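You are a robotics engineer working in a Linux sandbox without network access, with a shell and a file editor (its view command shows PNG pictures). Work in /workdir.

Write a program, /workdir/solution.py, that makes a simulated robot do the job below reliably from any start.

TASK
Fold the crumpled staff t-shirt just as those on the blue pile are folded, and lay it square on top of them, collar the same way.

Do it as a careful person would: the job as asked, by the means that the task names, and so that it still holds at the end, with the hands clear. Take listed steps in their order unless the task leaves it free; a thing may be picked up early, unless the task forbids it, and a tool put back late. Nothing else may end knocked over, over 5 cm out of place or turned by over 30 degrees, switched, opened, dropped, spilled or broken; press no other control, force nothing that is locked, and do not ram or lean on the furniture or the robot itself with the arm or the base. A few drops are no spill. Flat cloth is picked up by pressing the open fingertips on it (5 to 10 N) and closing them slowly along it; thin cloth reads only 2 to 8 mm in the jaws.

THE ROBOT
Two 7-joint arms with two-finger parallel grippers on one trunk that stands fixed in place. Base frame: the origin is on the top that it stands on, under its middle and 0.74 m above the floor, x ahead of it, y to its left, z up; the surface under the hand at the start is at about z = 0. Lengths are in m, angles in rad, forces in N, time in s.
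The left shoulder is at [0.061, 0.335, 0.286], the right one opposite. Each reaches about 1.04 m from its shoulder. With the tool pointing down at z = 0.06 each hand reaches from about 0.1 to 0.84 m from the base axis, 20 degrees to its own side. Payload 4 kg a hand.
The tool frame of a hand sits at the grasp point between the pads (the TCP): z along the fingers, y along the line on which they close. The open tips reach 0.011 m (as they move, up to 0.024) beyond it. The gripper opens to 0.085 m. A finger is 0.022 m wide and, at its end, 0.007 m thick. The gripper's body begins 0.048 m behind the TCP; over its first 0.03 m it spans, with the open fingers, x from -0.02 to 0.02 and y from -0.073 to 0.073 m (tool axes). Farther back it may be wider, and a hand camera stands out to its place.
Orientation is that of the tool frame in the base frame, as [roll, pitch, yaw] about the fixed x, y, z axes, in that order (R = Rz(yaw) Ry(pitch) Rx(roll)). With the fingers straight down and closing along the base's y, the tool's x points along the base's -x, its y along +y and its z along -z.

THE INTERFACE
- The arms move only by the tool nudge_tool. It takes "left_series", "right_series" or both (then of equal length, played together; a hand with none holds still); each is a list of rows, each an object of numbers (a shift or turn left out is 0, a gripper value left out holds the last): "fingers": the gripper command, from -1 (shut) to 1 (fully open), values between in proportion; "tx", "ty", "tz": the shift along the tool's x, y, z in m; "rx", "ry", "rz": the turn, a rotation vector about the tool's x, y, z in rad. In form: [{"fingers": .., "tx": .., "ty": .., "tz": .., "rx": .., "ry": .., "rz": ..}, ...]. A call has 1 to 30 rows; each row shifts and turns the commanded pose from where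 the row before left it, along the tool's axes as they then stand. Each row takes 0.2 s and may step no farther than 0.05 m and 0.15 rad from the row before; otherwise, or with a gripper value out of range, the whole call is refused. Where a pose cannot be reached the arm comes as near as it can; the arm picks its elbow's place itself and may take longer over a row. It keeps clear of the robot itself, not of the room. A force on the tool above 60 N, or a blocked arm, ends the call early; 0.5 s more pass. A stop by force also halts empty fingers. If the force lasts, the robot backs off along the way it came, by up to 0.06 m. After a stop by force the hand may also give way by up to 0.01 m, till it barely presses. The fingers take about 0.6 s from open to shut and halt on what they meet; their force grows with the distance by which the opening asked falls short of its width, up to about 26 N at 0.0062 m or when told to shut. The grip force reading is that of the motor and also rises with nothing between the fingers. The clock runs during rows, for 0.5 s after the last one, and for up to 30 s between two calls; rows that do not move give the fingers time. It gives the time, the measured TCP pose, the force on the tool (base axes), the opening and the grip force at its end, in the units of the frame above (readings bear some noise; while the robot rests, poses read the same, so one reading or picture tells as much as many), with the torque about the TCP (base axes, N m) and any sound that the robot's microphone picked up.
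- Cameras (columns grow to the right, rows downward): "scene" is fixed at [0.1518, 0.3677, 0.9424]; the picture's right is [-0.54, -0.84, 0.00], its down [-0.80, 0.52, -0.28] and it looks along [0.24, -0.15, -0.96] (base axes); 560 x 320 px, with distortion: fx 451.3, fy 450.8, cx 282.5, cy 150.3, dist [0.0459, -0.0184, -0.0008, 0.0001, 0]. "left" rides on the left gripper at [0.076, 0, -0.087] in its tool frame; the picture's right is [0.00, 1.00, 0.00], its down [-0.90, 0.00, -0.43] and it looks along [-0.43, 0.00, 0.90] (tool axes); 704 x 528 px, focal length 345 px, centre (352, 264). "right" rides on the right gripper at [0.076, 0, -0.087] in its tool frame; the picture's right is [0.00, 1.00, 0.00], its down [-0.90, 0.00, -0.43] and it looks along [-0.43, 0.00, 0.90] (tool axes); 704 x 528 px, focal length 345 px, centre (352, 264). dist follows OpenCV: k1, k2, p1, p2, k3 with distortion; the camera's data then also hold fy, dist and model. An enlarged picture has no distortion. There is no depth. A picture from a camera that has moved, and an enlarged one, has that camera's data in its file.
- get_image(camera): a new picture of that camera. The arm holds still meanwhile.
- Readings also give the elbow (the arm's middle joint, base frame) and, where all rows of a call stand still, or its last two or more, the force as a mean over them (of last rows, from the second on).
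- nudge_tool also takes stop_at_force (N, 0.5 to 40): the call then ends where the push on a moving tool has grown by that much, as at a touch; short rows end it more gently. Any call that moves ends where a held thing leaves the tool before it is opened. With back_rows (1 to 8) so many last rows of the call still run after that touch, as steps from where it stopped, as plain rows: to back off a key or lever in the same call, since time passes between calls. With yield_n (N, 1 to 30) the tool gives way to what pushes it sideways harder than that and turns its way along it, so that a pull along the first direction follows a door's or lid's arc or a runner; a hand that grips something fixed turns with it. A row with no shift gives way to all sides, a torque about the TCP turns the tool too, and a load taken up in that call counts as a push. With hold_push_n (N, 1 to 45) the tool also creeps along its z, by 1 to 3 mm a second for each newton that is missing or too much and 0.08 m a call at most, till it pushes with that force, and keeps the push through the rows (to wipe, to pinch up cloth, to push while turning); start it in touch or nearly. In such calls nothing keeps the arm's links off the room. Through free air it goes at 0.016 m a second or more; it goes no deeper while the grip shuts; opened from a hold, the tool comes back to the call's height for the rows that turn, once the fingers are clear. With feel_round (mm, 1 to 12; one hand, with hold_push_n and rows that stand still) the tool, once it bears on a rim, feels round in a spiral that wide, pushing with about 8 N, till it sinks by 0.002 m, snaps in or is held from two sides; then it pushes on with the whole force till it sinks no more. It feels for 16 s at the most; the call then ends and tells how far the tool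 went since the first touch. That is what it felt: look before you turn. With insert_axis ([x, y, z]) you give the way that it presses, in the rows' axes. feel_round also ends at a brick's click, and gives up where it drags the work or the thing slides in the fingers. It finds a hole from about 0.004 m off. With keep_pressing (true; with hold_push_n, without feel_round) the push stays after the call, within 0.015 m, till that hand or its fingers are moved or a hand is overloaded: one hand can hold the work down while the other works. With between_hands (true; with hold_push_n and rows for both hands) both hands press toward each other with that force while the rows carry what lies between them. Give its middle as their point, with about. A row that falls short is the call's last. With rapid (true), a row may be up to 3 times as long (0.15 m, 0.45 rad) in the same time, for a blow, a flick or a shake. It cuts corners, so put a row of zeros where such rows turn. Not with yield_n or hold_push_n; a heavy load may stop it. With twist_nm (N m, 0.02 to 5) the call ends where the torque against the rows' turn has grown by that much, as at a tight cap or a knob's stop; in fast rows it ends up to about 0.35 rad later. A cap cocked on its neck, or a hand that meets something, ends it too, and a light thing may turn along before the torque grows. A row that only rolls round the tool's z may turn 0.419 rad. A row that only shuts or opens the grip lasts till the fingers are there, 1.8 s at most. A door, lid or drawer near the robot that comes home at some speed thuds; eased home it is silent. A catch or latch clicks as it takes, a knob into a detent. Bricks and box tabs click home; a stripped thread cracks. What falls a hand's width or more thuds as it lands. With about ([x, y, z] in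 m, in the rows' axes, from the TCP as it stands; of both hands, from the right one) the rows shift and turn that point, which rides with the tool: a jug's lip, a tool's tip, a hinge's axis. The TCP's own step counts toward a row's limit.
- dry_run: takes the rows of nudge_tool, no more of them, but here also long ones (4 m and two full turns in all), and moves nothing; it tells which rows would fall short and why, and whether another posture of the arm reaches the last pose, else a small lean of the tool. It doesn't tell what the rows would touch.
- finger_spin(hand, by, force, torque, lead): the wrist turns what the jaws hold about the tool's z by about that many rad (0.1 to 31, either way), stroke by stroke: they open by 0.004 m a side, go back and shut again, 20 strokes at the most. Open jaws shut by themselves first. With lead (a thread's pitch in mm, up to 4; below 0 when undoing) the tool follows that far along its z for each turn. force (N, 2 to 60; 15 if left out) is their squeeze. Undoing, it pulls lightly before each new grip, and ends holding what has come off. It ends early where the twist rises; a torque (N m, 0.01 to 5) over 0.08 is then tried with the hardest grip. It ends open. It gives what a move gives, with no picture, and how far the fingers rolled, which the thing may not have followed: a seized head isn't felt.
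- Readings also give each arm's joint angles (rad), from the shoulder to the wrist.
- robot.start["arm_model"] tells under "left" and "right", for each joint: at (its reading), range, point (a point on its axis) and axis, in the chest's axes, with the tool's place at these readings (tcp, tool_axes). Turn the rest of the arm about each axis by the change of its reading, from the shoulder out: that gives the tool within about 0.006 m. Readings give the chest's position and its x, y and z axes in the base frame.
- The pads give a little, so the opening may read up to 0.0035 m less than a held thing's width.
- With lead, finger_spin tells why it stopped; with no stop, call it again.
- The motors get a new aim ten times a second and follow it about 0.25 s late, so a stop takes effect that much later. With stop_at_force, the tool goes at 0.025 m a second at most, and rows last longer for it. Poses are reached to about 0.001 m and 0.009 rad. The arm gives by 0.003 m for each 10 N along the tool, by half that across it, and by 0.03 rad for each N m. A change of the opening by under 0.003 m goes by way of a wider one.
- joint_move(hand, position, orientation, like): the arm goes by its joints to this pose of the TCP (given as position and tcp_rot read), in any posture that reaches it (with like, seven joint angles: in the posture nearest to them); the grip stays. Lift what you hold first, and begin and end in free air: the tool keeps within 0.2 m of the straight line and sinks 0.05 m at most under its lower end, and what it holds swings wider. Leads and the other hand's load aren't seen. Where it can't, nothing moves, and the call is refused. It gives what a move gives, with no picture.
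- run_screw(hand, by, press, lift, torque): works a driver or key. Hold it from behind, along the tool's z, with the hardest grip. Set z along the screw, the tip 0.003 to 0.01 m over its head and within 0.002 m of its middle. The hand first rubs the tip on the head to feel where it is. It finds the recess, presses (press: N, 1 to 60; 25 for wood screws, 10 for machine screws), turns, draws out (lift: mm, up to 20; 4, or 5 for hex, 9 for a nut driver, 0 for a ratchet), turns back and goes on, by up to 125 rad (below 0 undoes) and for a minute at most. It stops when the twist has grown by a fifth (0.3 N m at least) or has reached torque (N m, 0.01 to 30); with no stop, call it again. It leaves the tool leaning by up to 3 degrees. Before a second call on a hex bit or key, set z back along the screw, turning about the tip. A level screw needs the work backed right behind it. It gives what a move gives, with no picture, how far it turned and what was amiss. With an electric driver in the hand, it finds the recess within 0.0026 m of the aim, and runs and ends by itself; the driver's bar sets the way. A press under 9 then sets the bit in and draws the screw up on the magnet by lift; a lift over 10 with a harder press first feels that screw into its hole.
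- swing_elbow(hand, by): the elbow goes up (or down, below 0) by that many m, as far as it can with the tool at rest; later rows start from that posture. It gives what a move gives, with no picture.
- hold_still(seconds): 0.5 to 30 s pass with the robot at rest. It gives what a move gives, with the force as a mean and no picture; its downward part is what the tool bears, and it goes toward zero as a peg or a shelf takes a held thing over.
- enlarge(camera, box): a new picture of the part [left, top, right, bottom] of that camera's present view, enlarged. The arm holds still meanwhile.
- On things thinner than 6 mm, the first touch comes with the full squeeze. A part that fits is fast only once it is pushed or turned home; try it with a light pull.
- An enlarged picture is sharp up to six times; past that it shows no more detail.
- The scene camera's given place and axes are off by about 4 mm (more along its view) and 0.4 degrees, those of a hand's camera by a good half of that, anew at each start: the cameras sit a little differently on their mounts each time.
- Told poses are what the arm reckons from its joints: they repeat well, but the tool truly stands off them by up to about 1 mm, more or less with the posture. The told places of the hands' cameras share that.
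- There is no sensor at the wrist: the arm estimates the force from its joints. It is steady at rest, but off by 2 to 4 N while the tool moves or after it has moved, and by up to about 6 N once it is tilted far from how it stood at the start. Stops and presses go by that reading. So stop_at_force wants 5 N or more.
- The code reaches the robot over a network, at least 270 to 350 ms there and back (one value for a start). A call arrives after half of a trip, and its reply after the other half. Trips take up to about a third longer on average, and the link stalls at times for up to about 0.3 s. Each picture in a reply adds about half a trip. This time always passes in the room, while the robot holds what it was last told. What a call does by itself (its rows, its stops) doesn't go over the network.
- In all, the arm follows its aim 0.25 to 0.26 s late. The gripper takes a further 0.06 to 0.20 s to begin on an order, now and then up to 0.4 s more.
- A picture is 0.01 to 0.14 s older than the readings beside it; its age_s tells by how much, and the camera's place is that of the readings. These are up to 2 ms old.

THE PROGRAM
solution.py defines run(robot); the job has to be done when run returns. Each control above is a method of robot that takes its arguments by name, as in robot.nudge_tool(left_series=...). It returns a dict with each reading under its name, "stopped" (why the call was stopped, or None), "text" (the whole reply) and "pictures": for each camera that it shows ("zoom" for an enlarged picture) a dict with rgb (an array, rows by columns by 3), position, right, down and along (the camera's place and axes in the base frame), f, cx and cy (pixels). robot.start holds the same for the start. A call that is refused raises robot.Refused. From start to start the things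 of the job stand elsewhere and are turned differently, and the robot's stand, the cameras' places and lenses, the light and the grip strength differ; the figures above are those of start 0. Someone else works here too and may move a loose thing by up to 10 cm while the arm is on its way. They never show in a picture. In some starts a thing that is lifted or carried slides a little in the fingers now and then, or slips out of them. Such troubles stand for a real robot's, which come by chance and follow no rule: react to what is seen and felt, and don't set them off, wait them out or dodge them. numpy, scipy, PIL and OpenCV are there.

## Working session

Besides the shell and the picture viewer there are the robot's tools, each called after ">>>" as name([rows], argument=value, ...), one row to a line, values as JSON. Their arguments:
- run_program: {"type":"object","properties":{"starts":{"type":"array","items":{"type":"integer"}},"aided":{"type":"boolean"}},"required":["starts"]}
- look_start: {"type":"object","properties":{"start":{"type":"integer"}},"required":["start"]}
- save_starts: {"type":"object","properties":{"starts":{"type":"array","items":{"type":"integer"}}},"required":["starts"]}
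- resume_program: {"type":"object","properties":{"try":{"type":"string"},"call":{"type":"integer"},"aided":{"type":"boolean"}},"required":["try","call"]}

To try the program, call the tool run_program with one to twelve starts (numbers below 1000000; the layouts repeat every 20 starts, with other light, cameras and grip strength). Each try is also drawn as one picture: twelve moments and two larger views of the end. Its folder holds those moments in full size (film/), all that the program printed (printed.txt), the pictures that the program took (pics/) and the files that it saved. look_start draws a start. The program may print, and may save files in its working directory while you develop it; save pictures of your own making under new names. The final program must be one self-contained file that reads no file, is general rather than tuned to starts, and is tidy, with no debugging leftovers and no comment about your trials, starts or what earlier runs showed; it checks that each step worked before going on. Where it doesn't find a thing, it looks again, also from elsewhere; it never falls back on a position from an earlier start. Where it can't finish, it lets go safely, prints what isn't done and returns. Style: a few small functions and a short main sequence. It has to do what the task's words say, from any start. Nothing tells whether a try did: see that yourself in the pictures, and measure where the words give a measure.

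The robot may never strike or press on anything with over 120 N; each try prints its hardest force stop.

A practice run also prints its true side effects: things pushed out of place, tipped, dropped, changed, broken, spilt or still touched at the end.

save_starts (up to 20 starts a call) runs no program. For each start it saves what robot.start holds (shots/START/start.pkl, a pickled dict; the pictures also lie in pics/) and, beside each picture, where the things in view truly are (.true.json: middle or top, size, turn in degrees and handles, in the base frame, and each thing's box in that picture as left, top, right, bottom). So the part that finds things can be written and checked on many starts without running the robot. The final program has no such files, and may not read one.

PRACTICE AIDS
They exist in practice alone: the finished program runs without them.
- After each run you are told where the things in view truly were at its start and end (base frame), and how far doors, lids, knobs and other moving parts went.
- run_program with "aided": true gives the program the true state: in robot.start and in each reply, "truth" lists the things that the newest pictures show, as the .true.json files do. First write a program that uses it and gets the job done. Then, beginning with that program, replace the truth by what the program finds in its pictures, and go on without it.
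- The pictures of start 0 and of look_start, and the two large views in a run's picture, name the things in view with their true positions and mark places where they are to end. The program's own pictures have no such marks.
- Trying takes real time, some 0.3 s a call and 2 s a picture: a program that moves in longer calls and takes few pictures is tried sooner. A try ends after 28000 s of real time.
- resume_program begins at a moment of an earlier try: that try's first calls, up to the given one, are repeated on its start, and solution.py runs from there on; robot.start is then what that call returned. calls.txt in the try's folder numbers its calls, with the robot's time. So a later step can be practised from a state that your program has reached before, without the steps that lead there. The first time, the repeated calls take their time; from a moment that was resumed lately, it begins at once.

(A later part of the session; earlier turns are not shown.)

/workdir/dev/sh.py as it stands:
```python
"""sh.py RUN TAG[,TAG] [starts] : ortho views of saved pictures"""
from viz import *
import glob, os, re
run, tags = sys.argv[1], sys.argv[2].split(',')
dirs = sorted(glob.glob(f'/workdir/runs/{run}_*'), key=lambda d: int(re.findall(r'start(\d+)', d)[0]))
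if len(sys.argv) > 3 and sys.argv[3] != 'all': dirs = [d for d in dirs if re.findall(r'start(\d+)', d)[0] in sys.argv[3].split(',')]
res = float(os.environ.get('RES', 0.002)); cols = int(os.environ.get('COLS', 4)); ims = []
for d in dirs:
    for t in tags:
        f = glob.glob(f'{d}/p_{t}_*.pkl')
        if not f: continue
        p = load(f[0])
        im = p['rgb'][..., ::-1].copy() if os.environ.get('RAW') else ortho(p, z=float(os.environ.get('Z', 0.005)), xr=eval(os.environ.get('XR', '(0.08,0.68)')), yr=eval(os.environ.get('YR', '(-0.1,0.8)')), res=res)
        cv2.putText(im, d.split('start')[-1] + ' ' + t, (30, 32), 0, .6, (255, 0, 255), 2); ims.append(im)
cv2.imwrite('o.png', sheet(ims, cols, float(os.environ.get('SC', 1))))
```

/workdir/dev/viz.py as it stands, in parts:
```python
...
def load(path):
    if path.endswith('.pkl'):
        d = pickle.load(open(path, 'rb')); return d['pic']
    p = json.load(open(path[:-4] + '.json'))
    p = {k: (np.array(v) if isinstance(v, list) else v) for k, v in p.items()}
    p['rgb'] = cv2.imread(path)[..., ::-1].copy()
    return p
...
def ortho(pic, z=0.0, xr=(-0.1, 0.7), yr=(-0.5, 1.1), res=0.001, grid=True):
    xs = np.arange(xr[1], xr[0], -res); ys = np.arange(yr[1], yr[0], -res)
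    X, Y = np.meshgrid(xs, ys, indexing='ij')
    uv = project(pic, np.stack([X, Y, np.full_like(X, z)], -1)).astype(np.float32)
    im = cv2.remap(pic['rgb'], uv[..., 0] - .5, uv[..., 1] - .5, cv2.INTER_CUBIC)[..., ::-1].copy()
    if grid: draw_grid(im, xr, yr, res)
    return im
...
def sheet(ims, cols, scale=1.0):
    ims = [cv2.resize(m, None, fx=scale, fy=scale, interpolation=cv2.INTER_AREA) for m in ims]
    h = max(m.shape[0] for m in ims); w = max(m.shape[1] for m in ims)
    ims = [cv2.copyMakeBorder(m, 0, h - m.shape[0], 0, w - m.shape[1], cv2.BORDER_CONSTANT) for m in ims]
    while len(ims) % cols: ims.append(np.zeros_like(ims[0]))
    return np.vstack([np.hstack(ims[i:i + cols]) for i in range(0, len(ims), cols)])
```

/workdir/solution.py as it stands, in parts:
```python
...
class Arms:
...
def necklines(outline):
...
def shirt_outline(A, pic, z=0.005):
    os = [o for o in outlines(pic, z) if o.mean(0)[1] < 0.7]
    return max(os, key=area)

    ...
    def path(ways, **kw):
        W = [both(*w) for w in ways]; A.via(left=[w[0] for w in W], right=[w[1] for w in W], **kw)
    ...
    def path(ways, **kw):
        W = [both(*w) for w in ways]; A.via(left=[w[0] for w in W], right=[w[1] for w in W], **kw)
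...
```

>>> run_program(starts=[1,2,3,4,5,6,7,8,9,10,11,12], aided=true)

```text
start 1: the program ran to its end; ended at 59 s after 18 calls; force stops 0; side effects: none; picture: runs/012_start1/film.png
truly, at the start (base frame, m): crumpled staff t-shirt middle [0.264, 0.473, 0.021], its own corners (two of the hem, then the upper outer ends) [[0.158, 0.571, 0.002], [0.144, 0.439, 0.001], [0.151, 0.586, 0.025], [0.352, 0.479, 0.027]], the middle of its top edge [0.474, 0.565, 0.002], 27% lying open
truly, at the end (base frame, m): crumpled staff t-shirt middle [0.423, 0.252, 0.014], its own corners (two of the hem, then the upper outer ends) [[0.543, 0.343, 0.002], [0.298, 0.546, 0.004], [0.279, 0.26, 0.039], [0.537, 0.245, 0.022]], the middle of its top edge [0.461, 0.037, 0.002], 48% lying open
bad s3

start 2: the program ran to its end; ended at 55 s after 18 calls; force stops 0; side effects: none; picture: runs/012_start2/film.png
truly, at the start (base frame, m): crumpled staff t-shirt middle [0.243, 0.455, 0.021], its own corners (two of the hem, then the upper outer ends) [[0.15, 0.565, 0.002], [0.12, 0.436, 0.001], [0.145, 0.581, 0.025], [0.331, 0.449, 0.027]], the middle of its top edge [0.462, 0.52, 0.002], 27% lying open
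truly, at the end (base frame, m): crumpled staff t-shirt middle [0.439, 0.257, 0.018], its own corners (two of the hem, then the upper outer ends) [[0.579, 0.301, 0.003], [0.409, 0.548, 0.003], [0.307, 0.279, 0.066], [0.599, 0.179, 0.021]], the middle of its top edge [0.461, 0.04, 0.002], 42% lying open
bad s3

start 3: the program ran to its end; ended at 151 s after 49 calls; force stops 0; side effects: none; picture: runs/012_start3/film.png
truly, at the start (base frame, m): crumpled staff t-shirt middle [0.255, 0.477, 0.021], its own corners (two of the hem, then the upper outer ends) [[0.152, 0.579, 0.002], [0.134, 0.447, 0.001], [0.146, 0.594, 0.025], [0.343, 0.48, 0.027]], the middle of its top edge [0.467, 0.563, 0.002], 26% lying open; folded staff t-shirt middle [0.195, 0.802, 0.029], turned -89.0 degrees
truly, at the end (base frame, m): crumpled staff t-shirt middle [0.153, 0.75, 0.045], its own corners (two of the hem, then the upper outer ends) [[0.23, 0.758, 0.045], [0.183, 0.612, 0.002], [0.177, 0.709, 0.05], [0.223, 0.693, 0.049]], the middle of its top edge [0.318, 0.703, 0.041], 29% lying open; folded staff t-shirt middle [0.179, 0.808, 0.029], turned -90.0 degrees; folded staff t-shirt middle [0.19, 0.796, 0.009], turned -93.0 degrees

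start 4: the program ran to its end; ended at 60 s after 18 calls; force stops 0; side effects: none; picture: runs/012_start4/film.png
truly, at the start (base frame, m): crumpled staff t-shirt middle [0.251, 0.463, 0.021], its own corners (two of the hem, then the upper outer ends) [[0.157, 0.573, 0.002], [0.128, 0.443, 0.001], [0.152, 0.588, 0.025], [0.339, 0.459, 0.027]], the middle of its top edge [0.469, 0.531, 0.002], 27% lying open; folded staff t-shirt middle [0.195, 0.802, 0.029], turned -89.0 degrees; folded staff t-shirt middle [0.201, 0.794, 0.009], turned -91.0 degrees
truly, at the end (base frame, m): crumpled staff t-shirt middle [0.436, 0.235, 0.021], its own corners (two of the hem, then the upper outer ends) [[0.593, 0.281, 0.002], [0.457, 0.512, 0.002], [0.355, 0.275, 0.05], [0.584, 0.15, 0.001]], the middle of its top edge [0.447, 0.064, 0.007], 36% lying open
bad s3

start 5: the program ran to its end; ended at 68 s after 18 calls; force stops 0; side effects: none; picture: runs/012_start5/film.png
truly, at the start (base frame, m): crumpled staff t-shirt middle [0.285, 0.465, 0.021], its own corners (two of the hem, then the upper outer ends) [[0.192, 0.576, 0.002], [0.162, 0.446, 0.001], [0.187, 0.591, 0.025], [0.373, 0.459, 0.027]], the middle of its top edge [0.504, 0.529, 0.002], 27% lying open
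truly, at the end (base frame, m): crumpled staff t-shirt middle [0.427, 0.243, 0.017], its own corners (two of the hem, then the upper outer ends) [[0.573, 0.304, 0.002], [0.366, 0.515, 0.006], [0.26, 0.294, 0.032], [0.499, 0.186, 0.035]], the middle of its top edge [0.448, 0.032, 0.002], 41% lying open
bad s3

start 6: the program ran to its end; ended at 61 s after 18 calls; force stops 0; side effects: none; picture: runs/012_start6/film.png
truly, at the start (base frame, m): crumpled staff t-shirt middle [0.237, 0.468, 0.021], its own corners (two of the hem, then the upper outer ends) [[0.136, 0.572, 0.002], [0.116, 0.44, 0.001], [0.13, 0.587, 0.025], [0.325, 0.469, 0.027]], the middle of its top edge [0.451, 0.549, 0.002], 27% lying open
truly, at the end (base frame, m): crumpled staff t-shirt middle [0.447, 0.245, 0.018], its own corners (two of the hem, then the upper outer ends) [[0.608, 0.318, 0.002], [0.401, 0.516, 0.002], [0.373, 0.286, 0.044], [0.505, 0.205, 0.009]], the middle of its top edge [0.456, 0.025, 0.002], 38% lying open
bad s3

start 7: the program ran to its end; ended at 66 s after 18 calls; force stops 0; side effects: none; picture: runs/012_start7/film.png
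truly, at the start (base frame, m): crumpled staff t-shirt middle [0.231, 0.472, 0.021], its own corners (two of the hem, then the upper outer ends) [[0.129, 0.575, 0.002], [0.11, 0.443, 0.001], [0.123, 0.589, 0.025], [0.319, 0.473, 0.027]], the middle of its top edge [0.444, 0.554, 0.002], 27% lying open; folded staff t-shirt middle [0.195, 0.802, 0.029], turned -89.0 degrees; folded staff t-shirt middle [0.201, 0.794, 0.009], turned -91.0 degrees
truly, at the end (base frame, m): crumpled staff t-shirt middle [0.404, 0.244, 0.015], its own corners (two of the hem, then the upper outer ends) [[0.606, 0.338, 0.002], [0.275, 0.537, 0.004], [0.267, 0.256, 0.036], [0.493, 0.198, 0.017]], the middle of its top edge [0.45, 0.032, 0.002], 47% lying open
bad s3

start 8: the program ran to its end; ended at 63 s after 18 calls; force stops 0; side effects: none; picture: runs/012_start8/film.png
truly, at the start (base frame, m): crumpled staff t-shirt middle [0.29, 0.446, 0.021], its own corners (two of the hem, then the upper outer ends) [[0.204, 0.563, 0.002], [0.166, 0.435, 0.001], [0.2, 0.578, 0.025], [0.377, 0.435, 0.027]], the middle of its top edge [0.513, 0.497, 0.002], 27% lying open; folded staff t-shirt middle [0.195, 0.802, 0.029], turned -89.0 degrees
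truly, at the end (base frame, m): crumpled staff t-shirt middle [0.447, 0.254, 0.019], its own corners (two of the hem, then the upper outer ends) [[0.603, 0.311, 0.002], [0.438, 0.536, 0.004], [0.29, 0.303, 0.031], [0.468, 0.192, 0.049]], the middle of its top edge [0.464, 0.069, 0.005], 38% lying open
bad s3

start 9: the program ran to its end; ended at 63 s after 18 calls; force stops 0; side effects: none; picture: runs/012_start9/film.png
truly, at the start (base frame, m): crumpled staff t-shirt middle [0.3, 0.448, 0.021], its own corners (two of the hem, then the upper outer ends) [[0.204, 0.557, 0.002], [0.177, 0.426, 0.001], [0.199, 0.572, 0.025], [0.388, 0.444, 0.027]], the middle of its top edge [0.517, 0.518, 0.002], 26% lying open; folded staff t-shirt middle [0.195, 0.802, 0.029], turned -89.0 degrees; folded staff t-shirt middle [0.201, 0.794, 0.009], turned -91.0 degrees
truly, at the end (base frame, m): crumpled staff t-shirt middle [0.435, 0.249, 0.017], its own corners (two of the hem, then the upper outer ends) [[0.583, 0.319, 0.002], [0.369, 0.515, 0.002], [0.246, 0.288, 0.019], [0.486, 0.204, 0.023]], the middle of its top edge [0.459, 0.082, 0.01], 46% lying open
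bad s3

start 10: the program ran to its end; ended at 152 s after 50 calls; force stops 0; side effects: none; picture: runs/012_start10/film.png
truly, at the start (base frame, m): crumpled staff t-shirt middle [0.279, 0.462, 0.021], its own corners (two of the hem, then the upper outer ends) [[0.176, 0.563, 0.002], [0.158, 0.432, 0.001], [0.169, 0.578, 0.025], [0.367, 0.465, 0.027]], the middle of its top edge [0.491, 0.548, 0.002], 27% lying open
truly, at the end (base frame, m): crumpled staff t-shirt middle [0.176, 0.765, 0.047], its own corners (two of the hem, then the upper outer ends) [[0.277, 0.807, 0.047], [0.276, 0.648, 0.008], [0.252, 0.777, 0.05], [0.238, 0.75, 0.045]], the middle of its top edge [0.376, 0.743, 0.044], 32% lying open; folded staff t-shirt middle [0.195, 0.802, 0.029], turned -89.0 degrees

start 11: the program ran to its end; ended at 68 s after 18 calls; force stops 0; side effects: none; picture: runs/012_start11/film.png
truly, at the start (base frame, m): crumpled staff t-shirt middle [0.265, 0.445, 0.021], its own corners (two of the hem, then the upper outer ends) [[0.173, 0.557, 0.002], [0.141, 0.428, 0.001], [0.168, 0.572, 0.025], [0.353, 0.439, 0.027]], the middle of its top edge [0.485, 0.508, 0.002], 26% lying open; folded staff t-shirt middle [0.195, 0.802, 0.029], turned -89.0 degrees; folded staff t-shirt middle [0.201, 0.794, 0.009], turned -91.0 degrees
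truly, at the end (base frame, m): crumpled staff t-shirt middle [0.453, 0.276, 0.017], its own corners (two of the hem, then the upper outer ends) [[0.574, 0.32, 0.002], [0.419, 0.571, 0.002], [0.27, 0.32, 0.001], [0.579, 0.148, 0.014]], the middle of its top edge [0.459, 0.051, 0.002], 42% lying open
bad s3

start 12: the program ran to its end; ended at 45 s after 14 calls; force stops 0; side effects: staff tee is still touched; picture: runs/012_start12/film.png
truly, at the start (base frame, m): crumpled staff t-shirt middle [0.269, 0.48, 0.021], its own corners (two of the hem, then the upper outer ends) [[0.168, 0.584, 0.002], [0.148, 0.453, 0.001], [0.162, 0.599, 0.025], [0.357, 0.481, 0.027]], the middle of its top edge [0.483, 0.561, 0.002], 27% lying open
truly, at the end (base frame, m): crumpled staff t-shirt middle [0.382, 0.572, 0.309], its own corners (two of the hem, then the upper outer ends) [[0.324, 0.471, 0.002], [0.334, 0.616, 0.082], [0.347, 0.629, 0.559], [0.427, 0.494, 0.13]], the middle of its top edge [0.464, 0.542, 0.5], 9% lying open
lost in s2
```

```bash
cd /workdir/dev; XR='(0.12,0.68)' YR='(-0.06,0.64)' RES=0.0016 COLS=4 python3 sh.py 012 v2; for s in 1 2 3 4 5 6 7 8 9 10 11 12; do grep -h -E "^\{|print|^s3|stopped in" ../runs/012_start$s/log.txt | grep -v '!' | cut -c1-170; done
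```

```text
{'ul': 0.16, 'a': 88, 'fix': 'near'}
print [0.44212228 0.21894407] -100.0 0.9413792
s3 [0.38979877 0.02849046] [0.32779257 0.08231674] 82.14151707663724 [0.28916239 0.55493795] [0.35540916 0.47572295] 69.19352853821744
{'ul': 0.12, 'a': 75, 'fix': 'far'}
print [0.43382545 0.21991314] -103.5 0.803482
s3 [0.38708728 0.03495067] [0.32986247 0.09246689] 78.36829345979524 [0.39677221 0.56122034] [0.41438016 0.54466003] -19.058993345664724
{'ul': 0.09, 'a': 88, 'zd': 0.073, 'fix': 'stroke'}
print [0.40891389 0.22250591] -83.0 0.9374796
s3 [0.38745655 0.02385893] [0.32663792 0.08300754] 88.24284154475055 [0.38221932 0.50750647] [0.45046992 0.45854758] 26.775602570661075
print [0.136 0.796] -13.0 0.9272188
{'ul': 0.072, 'a': 60, 'zd': 0.073, 'fix': 'far'}
print [0.4075018  0.17901668] -90.0 0.7882713
s3 [0.3045058  0.06733986] [0.28900953 0.15402185] 65.57120979763593 [0.38994649 0.47829576] [0.47408413 0.42322255] 64.5536927912723
{'ul': 0.12, 'ur': 0.035, 'dr2': 0.014, 'a': 88, 'zd': 0.073, 'fix': 'far'}
print [0.44370677 0.20340064] -111.0 0.94801867
s3 [0.37513391 0.02897735] [0.32399569 0.094231  ] 71.09796814882822 [0.35017625 0.52608335] [0.4247867  0.46490235] 59.95903773338238
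{'ul': 0.09, 'ur': 0.035, 'dr2': 0.014, 'a': 75, 'zd': 0.073, 'fix': 'near'}
print [0.43398931 0.20501615] -109.5 0.84832627
s3 [0.30316021 0.09890314] [0.28823805 0.18433459] 56.58620678459253 [0.38536498 0.52279612] [0.4568215  0.44435541] 74.7438353661239
{'ul': 0.16, 'ur': 0.035, 'dr2': 0.014, 'a': 75, 'fix': 'stroke'}
print [0.41566664 0.20646281] -106.0 0.8840774
s3 [0.37645555 0.0193404 ] [0.31810259 0.07651263] 77.50537121998897 [0.26397382 0.54181551] [0.35250495 0.49942032] 74.95232609243354
{'ul': 0.12, 'sl': 90, 'a': 88, 'zd': 0.1, 'fix': 'stroke', 'zs': 0.056}
print [0.48069123 0.21243785] -114.5 0.8952893
s3 [0.51241786 0.02466927] [0.44801   0.0716292] 77.86303536464776 [0.41579965 0.548649  ] [0.49112148 0.48970055] 55.61692840487527
{'ul': 0.16, 'sl': 90, 'ur': 0.035, 'dr2': 0.014, 'a': 60, 'fix': 'near'}
print [0.44855308 0.20781251] -116.0 0.8564708
s3 [0.23957349 0.14917488] [0.22424448 0.23374716] 53.81570796559174 [0.37255725 0.53649766] [0.45938439 0.49300929] 73.95595556473833
{'ul': 0.12, 'sl': 90, 'sr': -90, 'ur': 0.025, 'a': 88, 'fix': 'far'}
print [0.45880142 0.25223595] -93.5 0.9078278
s3 [0.39179345 0.03934634] [0.33307678 0.09879479] 82.8003093065837 [0.36506055 0.55645493] [0.44546098 0.51802086] 52.77713016995883
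print [0.164 0.772] 3.5 0.9110103
{'ul': 0.09, 'sl': 90, 'a': 75, 'zd': 0.073, 'fix': 'stroke', 'zs': 0.056}
print [0.44044261 0.22645362] -113.5 0.86285144
s3 [0.39239199 0.04511487] [0.33454207 0.10088596] 74.25394297900392 [0.40524595 0.57631179] [0.47324883 0.50713937] 48.51906157291254
{'ul': 0.16, 'sl': 90, 'sr': -90, 'ur': 0.025, 'a': 80, 'fix': 'near'}
```

View /workdir/dev/o.png

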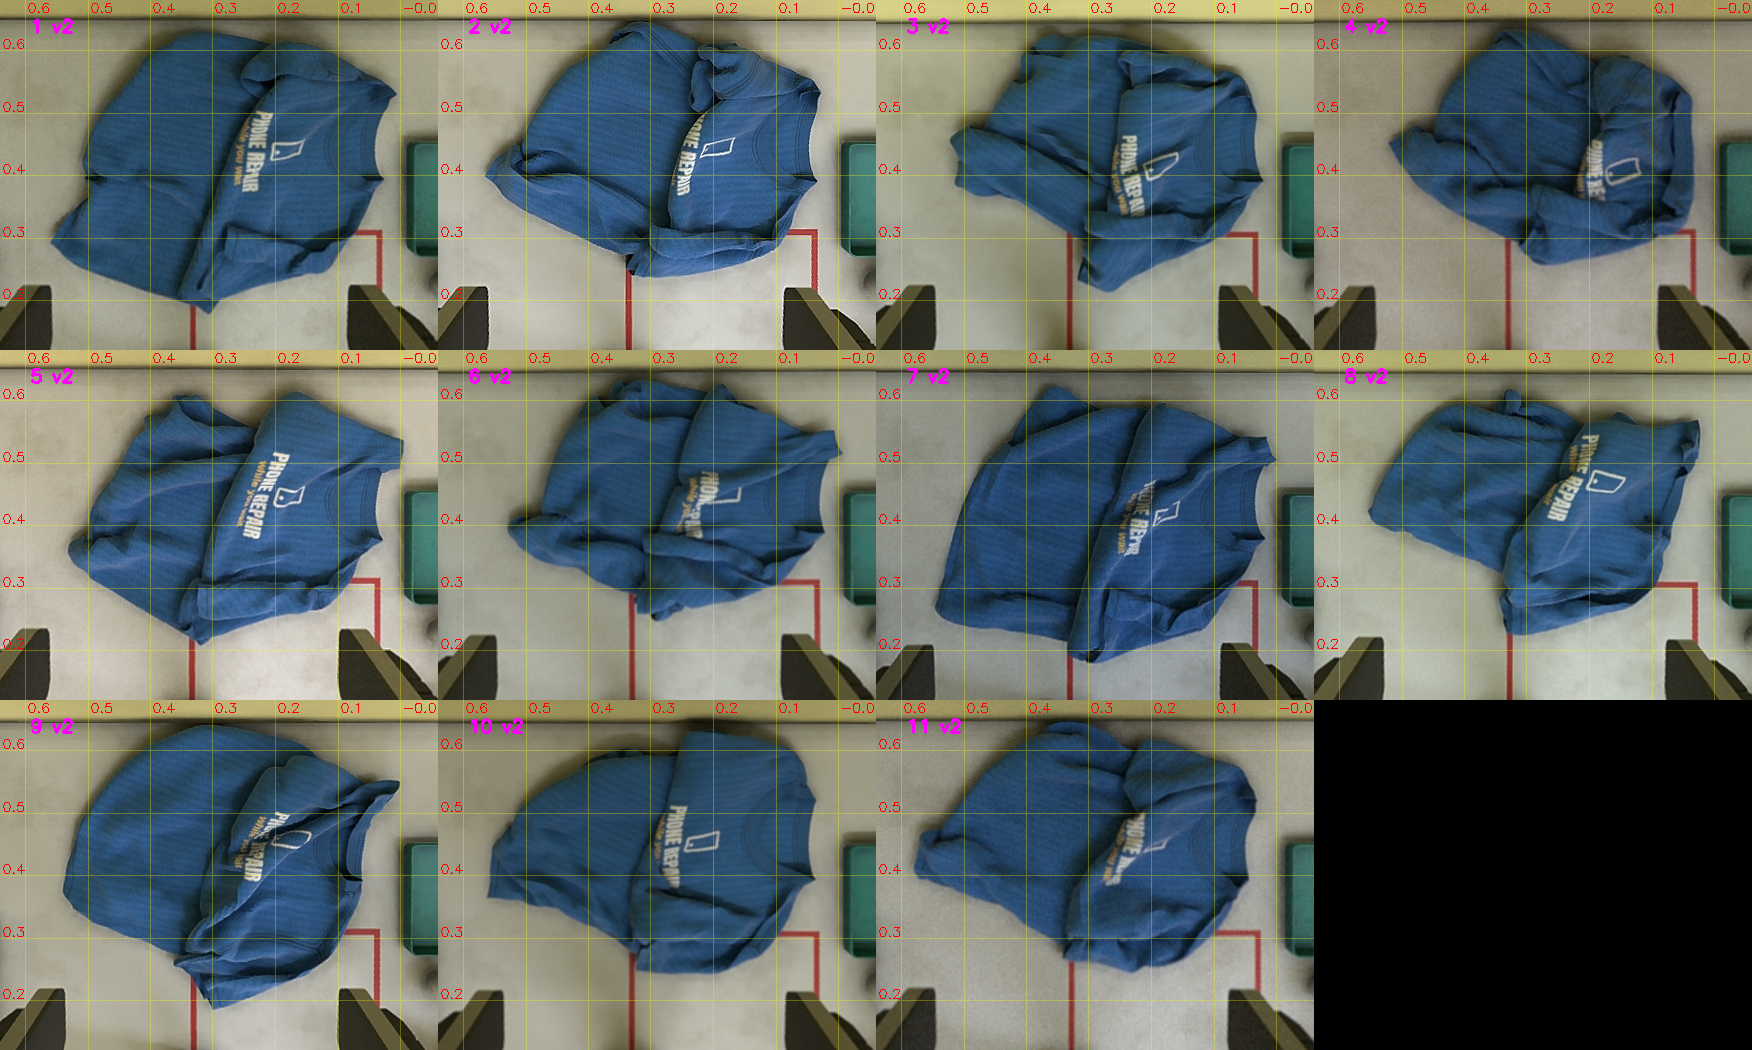

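```bash
cd /workdir/dev; cat > t.py <<'E'
from viz import *
import glob
ims=[]
for s in (3,10):
  for t,z,xr,yr in (('v3',.01,(0.18,0.68),(-.05,.75)),('mid',.02,(0.1,0.68),(.4,1.)),('d1',.05,(-.05,0.6),(.45,1.)),('v4',.055,(-.08,0.45),(.55,1.)),('v5',.055,(-.08,0.45),(.55,1.))):
    p=load(glob.glob(f'/workdir/runs/012_start{s}/p_{t}_*.pkl')[0]); im=ortho(p,z=z,xr=xr,yr=yr,res=0.0017); ims.append(cv2.copyMakeBorder(im,0,400-im.shape[0],0,0,0))
a=np.vstack([np.hstack(ims[:5]),np.hstack(ims[5:])])
p=load('/workdir/runs/012_start10/p_pile_left.pkl'); q=load('/workdir/runs/012_start10/p_v5_left.pkl')
b=np.hstack([p['rgb'][...,::-1],q['rgb'][...,::-1]])
cv2.imwrite('o.png',sheet([a,b],1,1)[:800+528])
E
python3 t.py; grep -A3 -E "^\[(rolled|turned|free4|dragged|end|stroke)" ../runs/012_start10/log.txt | cut -c1-200 | grep -v "^    r"; grep -A1 stroke ../runs/012_start3/log.txt | cut -c1-150
```

```text
[rolled] real 1474 t 118.0
    l [0.5756, 0.5505, 0.0858] F [-0.7, -1.0, -0.3] open 0.0041 28.6 q [-0.82, 0.7, -0.39, 1.9, -0.12, 0.14, 0.68]
    truth {'own_corners': [[0.483, 0.381, 0.002], [0.385, 0.419, 0.002], [0.446, 0.345, 0.01], [0.423, 0.371, 0.005]], 'neck': [0.406, 0.219, 0.002], 'top_z': 0.084, 'lies_open': 0.31}
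[turned] real 1541 t 123.1
    l [0.2336, 0.7914, 0.0866] F [1.9, -1.8, 0.1] open 0.0032 28.7 q [-0.81, 0.59, 0.45, 2.01, -0.4, 0.29, -0.02]
[free4] real 1579 t 126.8
    l [0.2335, 0.7913, 0.0864] F [0.0, 0.1, -1.5] open 0.0032 28.8 q [-0.83, 0.59, 0.43, 2.01, -0.4, 0.29, -0.01]
    truth {'own_corners': [[0.397, 0.656, 0.002], [0.354, 0.56, 0.002], [0.416, 0.614, 0.014], [0.388, 0.599, 0.006]], 'neck': [0.523, 0.548, 0.002], 'top_z': 0.082, 'lies_open': 0.31}
[dragged] real 1606 t 128.9
    l [0.168, 0.8298, 0.0848] F [1.1, -1.3, 0.8] open 0.0032 29.3 q [-1.06, 0.61, 0.36, 1.94, -0.39, 0.34, 0.13]
    truth {'own_corners': [[0.396, 0.7, 0.019], [0.329, 0.6, 0.002], [0.372, 0.67, 0.036], [0.355, 0.645, 0.028]], 'neck': [0.488, 0.625, 0.002], 'top_z': 0.081, 'lies_open': 0.31}
[dragged] real 1633 t 130.9
    l [0.1026, 0.868, 0.0852] F [1.7, 0.3, -0.1] open 0.0032 28.4 q [-1.25, 0.61, 0.24, 2.03, -0.38, 0.03, 0.24]
    truth {'own_corners': [[0.342, 0.746, 0.047], [0.308, 0.629, 0.007], [0.314, 0.718, 0.052], [0.299, 0.692, 0.045]], 'neck': [0.424, 0.678, 0.002], 'top_z': 0.078, 'lies_open': 0.31}
[dragged] real 1663 t 133.0
    l [0.0356, 0.9082, 0.0847] F [0.6, 0.1, -0.4] open 0.0032 29.1 q [-1.5, 0.72, 0.04, 2.16, -0.26, -0.54, 0.23]
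    truth {'own_corners': [[0.277, 0.806, 0.047], [0.276, 0.648, 0.01], [0.251, 0.777, 0.05], [0.238, 0.75, 0.045]], 'neck': [0.38, 0.734, 0.041], 'top_z': 0.08, 'lies_open': 0.32}
[end] real 1691 t 138.8
    l [0.1888, 0.7458, 0.3895] F [-0.6, -0.2, -1.3] open 0.0848 0.1 q [-0.82, 0.15, 0.49, 1.47, -0.01, 1.34, -0.27]
    truth {'own_corners': [[0.277, 0.806, 0.047], [0.275, 0.648, 0.009], [0.251, 0.777, 0.05], [0.238, 0.75, 0.045]], 'neck': [0.38, 0.734, 0.041], 'top_z': 0.071, 'lies_open': 0.32}
{'ul': 0.09, 'a': 88, 'zd': 0.073, 'fix': 'stroke'}
[pile] real 6 t 5.7
--
[stroke] real 1868 t 143.2
    l [0.051, 0.6801, 0.1195] F [0.4, 0.5, -1.7] open 0.034 0.4 q [-1.24, 0.4, 0.47, 2.11, -0.28, 0.69, -0.46]
[stroke] real 1917 t 147.9
    l [0.3092, 0.89, 0.1203] F [0.0, 0.3, -1.6] open 0.034 0.0 q [-0.65, 0.72, 0.58, 1.73, -0.34, 0.33, -0.6]
```

View /workdir/dev/o.png

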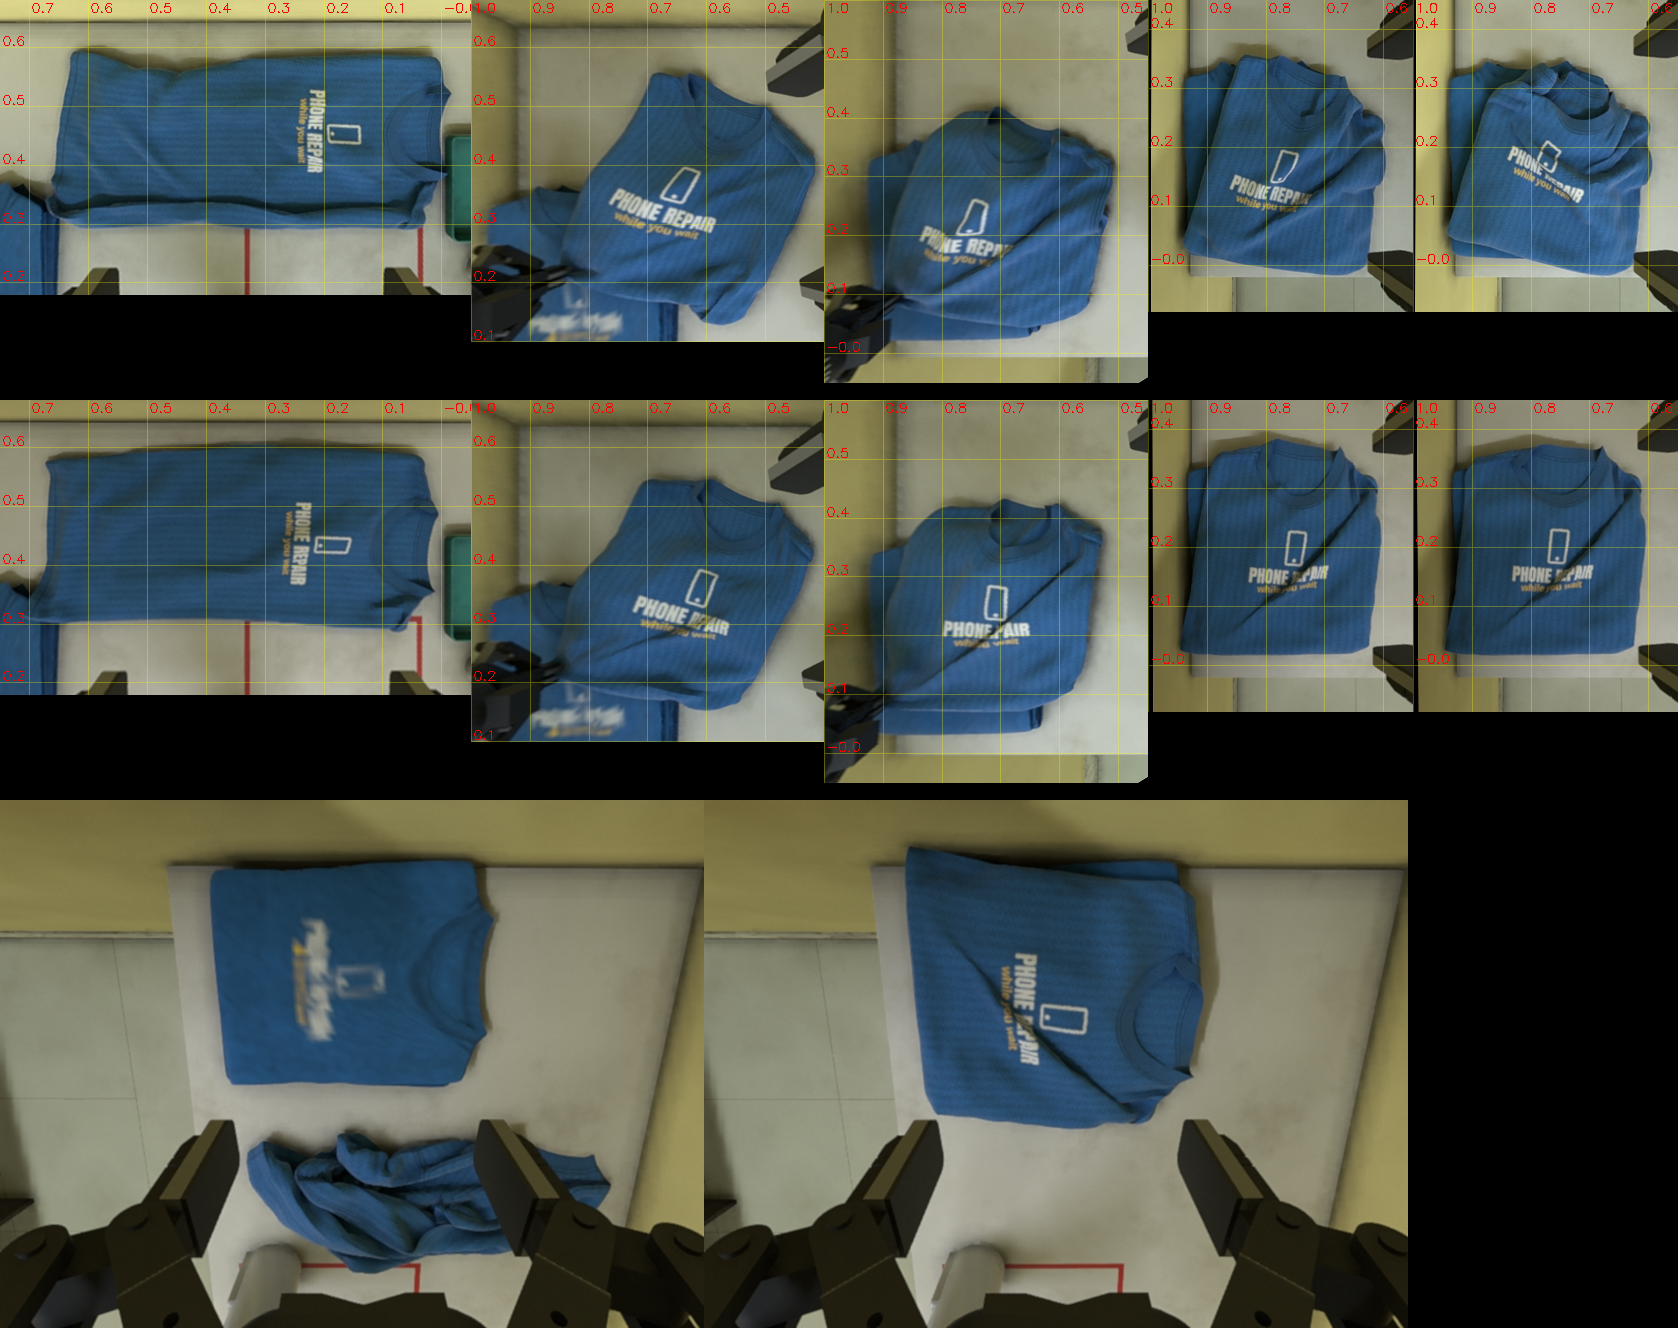

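```bash
cd /workdir/dev; cat > ld.py <<'E'
import os, re, glob, sys
from viz import load, ortho, sheet
_cwd=os.getcwd(); os.makedirs('/tmp/mock',exist_ok=True); os.chdir('/tmp/mock')
exec(open('/workdir/solution.py').read()); os.chdir(_cwd)
def pics(run,tag):
    fs=glob.glob(f'/workdir/runs/{run}_start*/p_{tag}_*.pkl'); fs.sort(key=lambda d:int(re.findall(r'start(\d+)',d)[0]))
    return [(run+'-'+re.findall(r'start(\d+)',f)[0],load(f),os.path.dirname(f)) for f in fs]
E
cat > t.py <<'E'
from ld import *
for run in ('007','011','012'):
  for n,p,d in pics(run,'v2'):
    o=shirt_outline(None,p); N=necklines(o)
    print(n,[(round(float(c[0]),1),o[c[1]].round(3).tolist(),o[c[2]].round(3).tolist(),np.round(c[3:],3).tolist()) for c in N[:1]])
E
python3 t.py
```

```text
007-0 [(8.2, [0.479, 0.112], [0.572, -0.015], [0.157, 0.007, 0.004, 59.414, 113.54])]
007-20 [(2.8, [0.393, -0.009], [0.521, -0.022], [0.129, 0.02, 0.001, 80.048, 101.263])]
007-40 [(18.2, [0.605, 0.175], [0.602, 0.31], [0.135, -0.006, 0.004, 95.612, 58.55])]
007-60 []
007-80 [(15.5, [0.622, 0.157], [0.644, 0.316], [0.161, -0.003, 0.002, 39.138, 50.858])]
007-100 [(6.2, [0.394, -0.001], [0.553, -0.021], [0.161, 0.014, 0.004, 84.28, 67.58])]
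007-120 [(43.9, [0.6, 0.227], [0.638, 0.375], [0.152, -0.008, 0.011, 65.982, 52.43])]
007-140 [(8.9, [0.237, 0.087], [0.34, 0.012], [0.128, 0.006, 0.002, 52.745, 68.83])]
007-160 [(6.3, [0.255, 0.06], [0.387, -0.005], [0.147, 0.009, 0.001, 36.492, 77.432])]
007-180 [(8.4, [0.46, 0.194], [0.507, 0.075], [0.128, 0.01, 0.002, 40.311, 72.575])]
007-200 [(29.9, [0.551, -0.006], [0.648, 0.129], [0.166, -0.015, 0.005, 65.558, 63.396])]
007-220 [(3.8, [0.372, 0.011], [0.5, -0.017], [0.131, 0.023, 0.003, 76.399, 98.043])]
011-1 [(2.5, [0.38, 0.021], [0.507, -0.013], [0.132, 0.023, 0.002, 78.226, 82.515])]
011-2 [(21.7, [0.235, 0.255], [0.281, 0.09], [0.171, -0.01, 0.002, 45.338, 56.962])]
011-3 [(17.2, [0.534, -0.007], [0.612, 0.131], [0.158, -0.004, 0.005, 71.891, 144.529])]
011-4 [(11.7, [0.644, 0.162], [0.647, 0.306], [0.144, 0.018, 0.007, 82.773, 59.389])]
011-5 [(21.7, [0.392, 0.447], [0.274, 0.305], [0.185, 0.014, 0.007, 40.84, 37.186])]
011-6 []
011-7 []
011-8 [(14.5, [0.421, 0.437], [0.303, 0.297], [0.182, 0.008, 0.005, 80.563, 55.697])]
011-9 [(23.2, [0.538, 0.001], [0.633, 0.147], [0.174, -0.01, 0.003, 90.555, 41.857])]
011-10 [(10.6, [0.21, 0.229], [0.281, 0.067], [0.177, 0.001, 0.001, 69.289, 66.67])]
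011-11 [(25.7, [0.545, 0.007], [0.599, 0.129], [0.134, -0.002, 0.007, 71.297, 41.251])]
011-12 [(18.9, [0.214, 0.236], [0.288, 0.073], [0.18, -0.001, 0.005, 73.968, 58.217])]
012-1 [(1.1, [0.39, 0.028], [0.53, 0.007], [0.141, 0.02, 0.001, 64.227, 83.664])]
012-2 [(4.6, [0.387, 0.035], [0.53, 0.028], [0.143, 0.013, 0.002, 66.405, 47.012])]
012-3 [(12.2, [0.541, 0.423], [0.454, 0.517], [0.128, 0.012, 0.005, 45.81, 60.58])]
012-4 []
012-5 [(10.5, [0.375, 0.029], [0.491, 0.001], [0.119, 0.026, 0.005, 76.316, 67.111])]
012-6 [(5.8, [0.387, 0.024], [0.514, -0.005], [0.13, 0.021, 0.003, 47.069, 87.649])]
012-7 [(3.9, [0.376, 0.019], [0.504, 0.0], [0.129, 0.025, 0.003, 67.328, 89.588])]
012-8 [(8.5, [0.563, 0.026], [0.576, 0.151], [0.125, 0.013, 0.004, 86.37, 57.545])]
012-9 []
012-10 [(7.3, [0.392, 0.039], [0.519, 0.036], [0.127, 0.01, 0.001, 79.398, 44.815])]
012-11 [(46.2, [0.615, 0.208], [0.634, 0.367], [0.16, -0.007, 0.011, 46.482, 89.17])]
```

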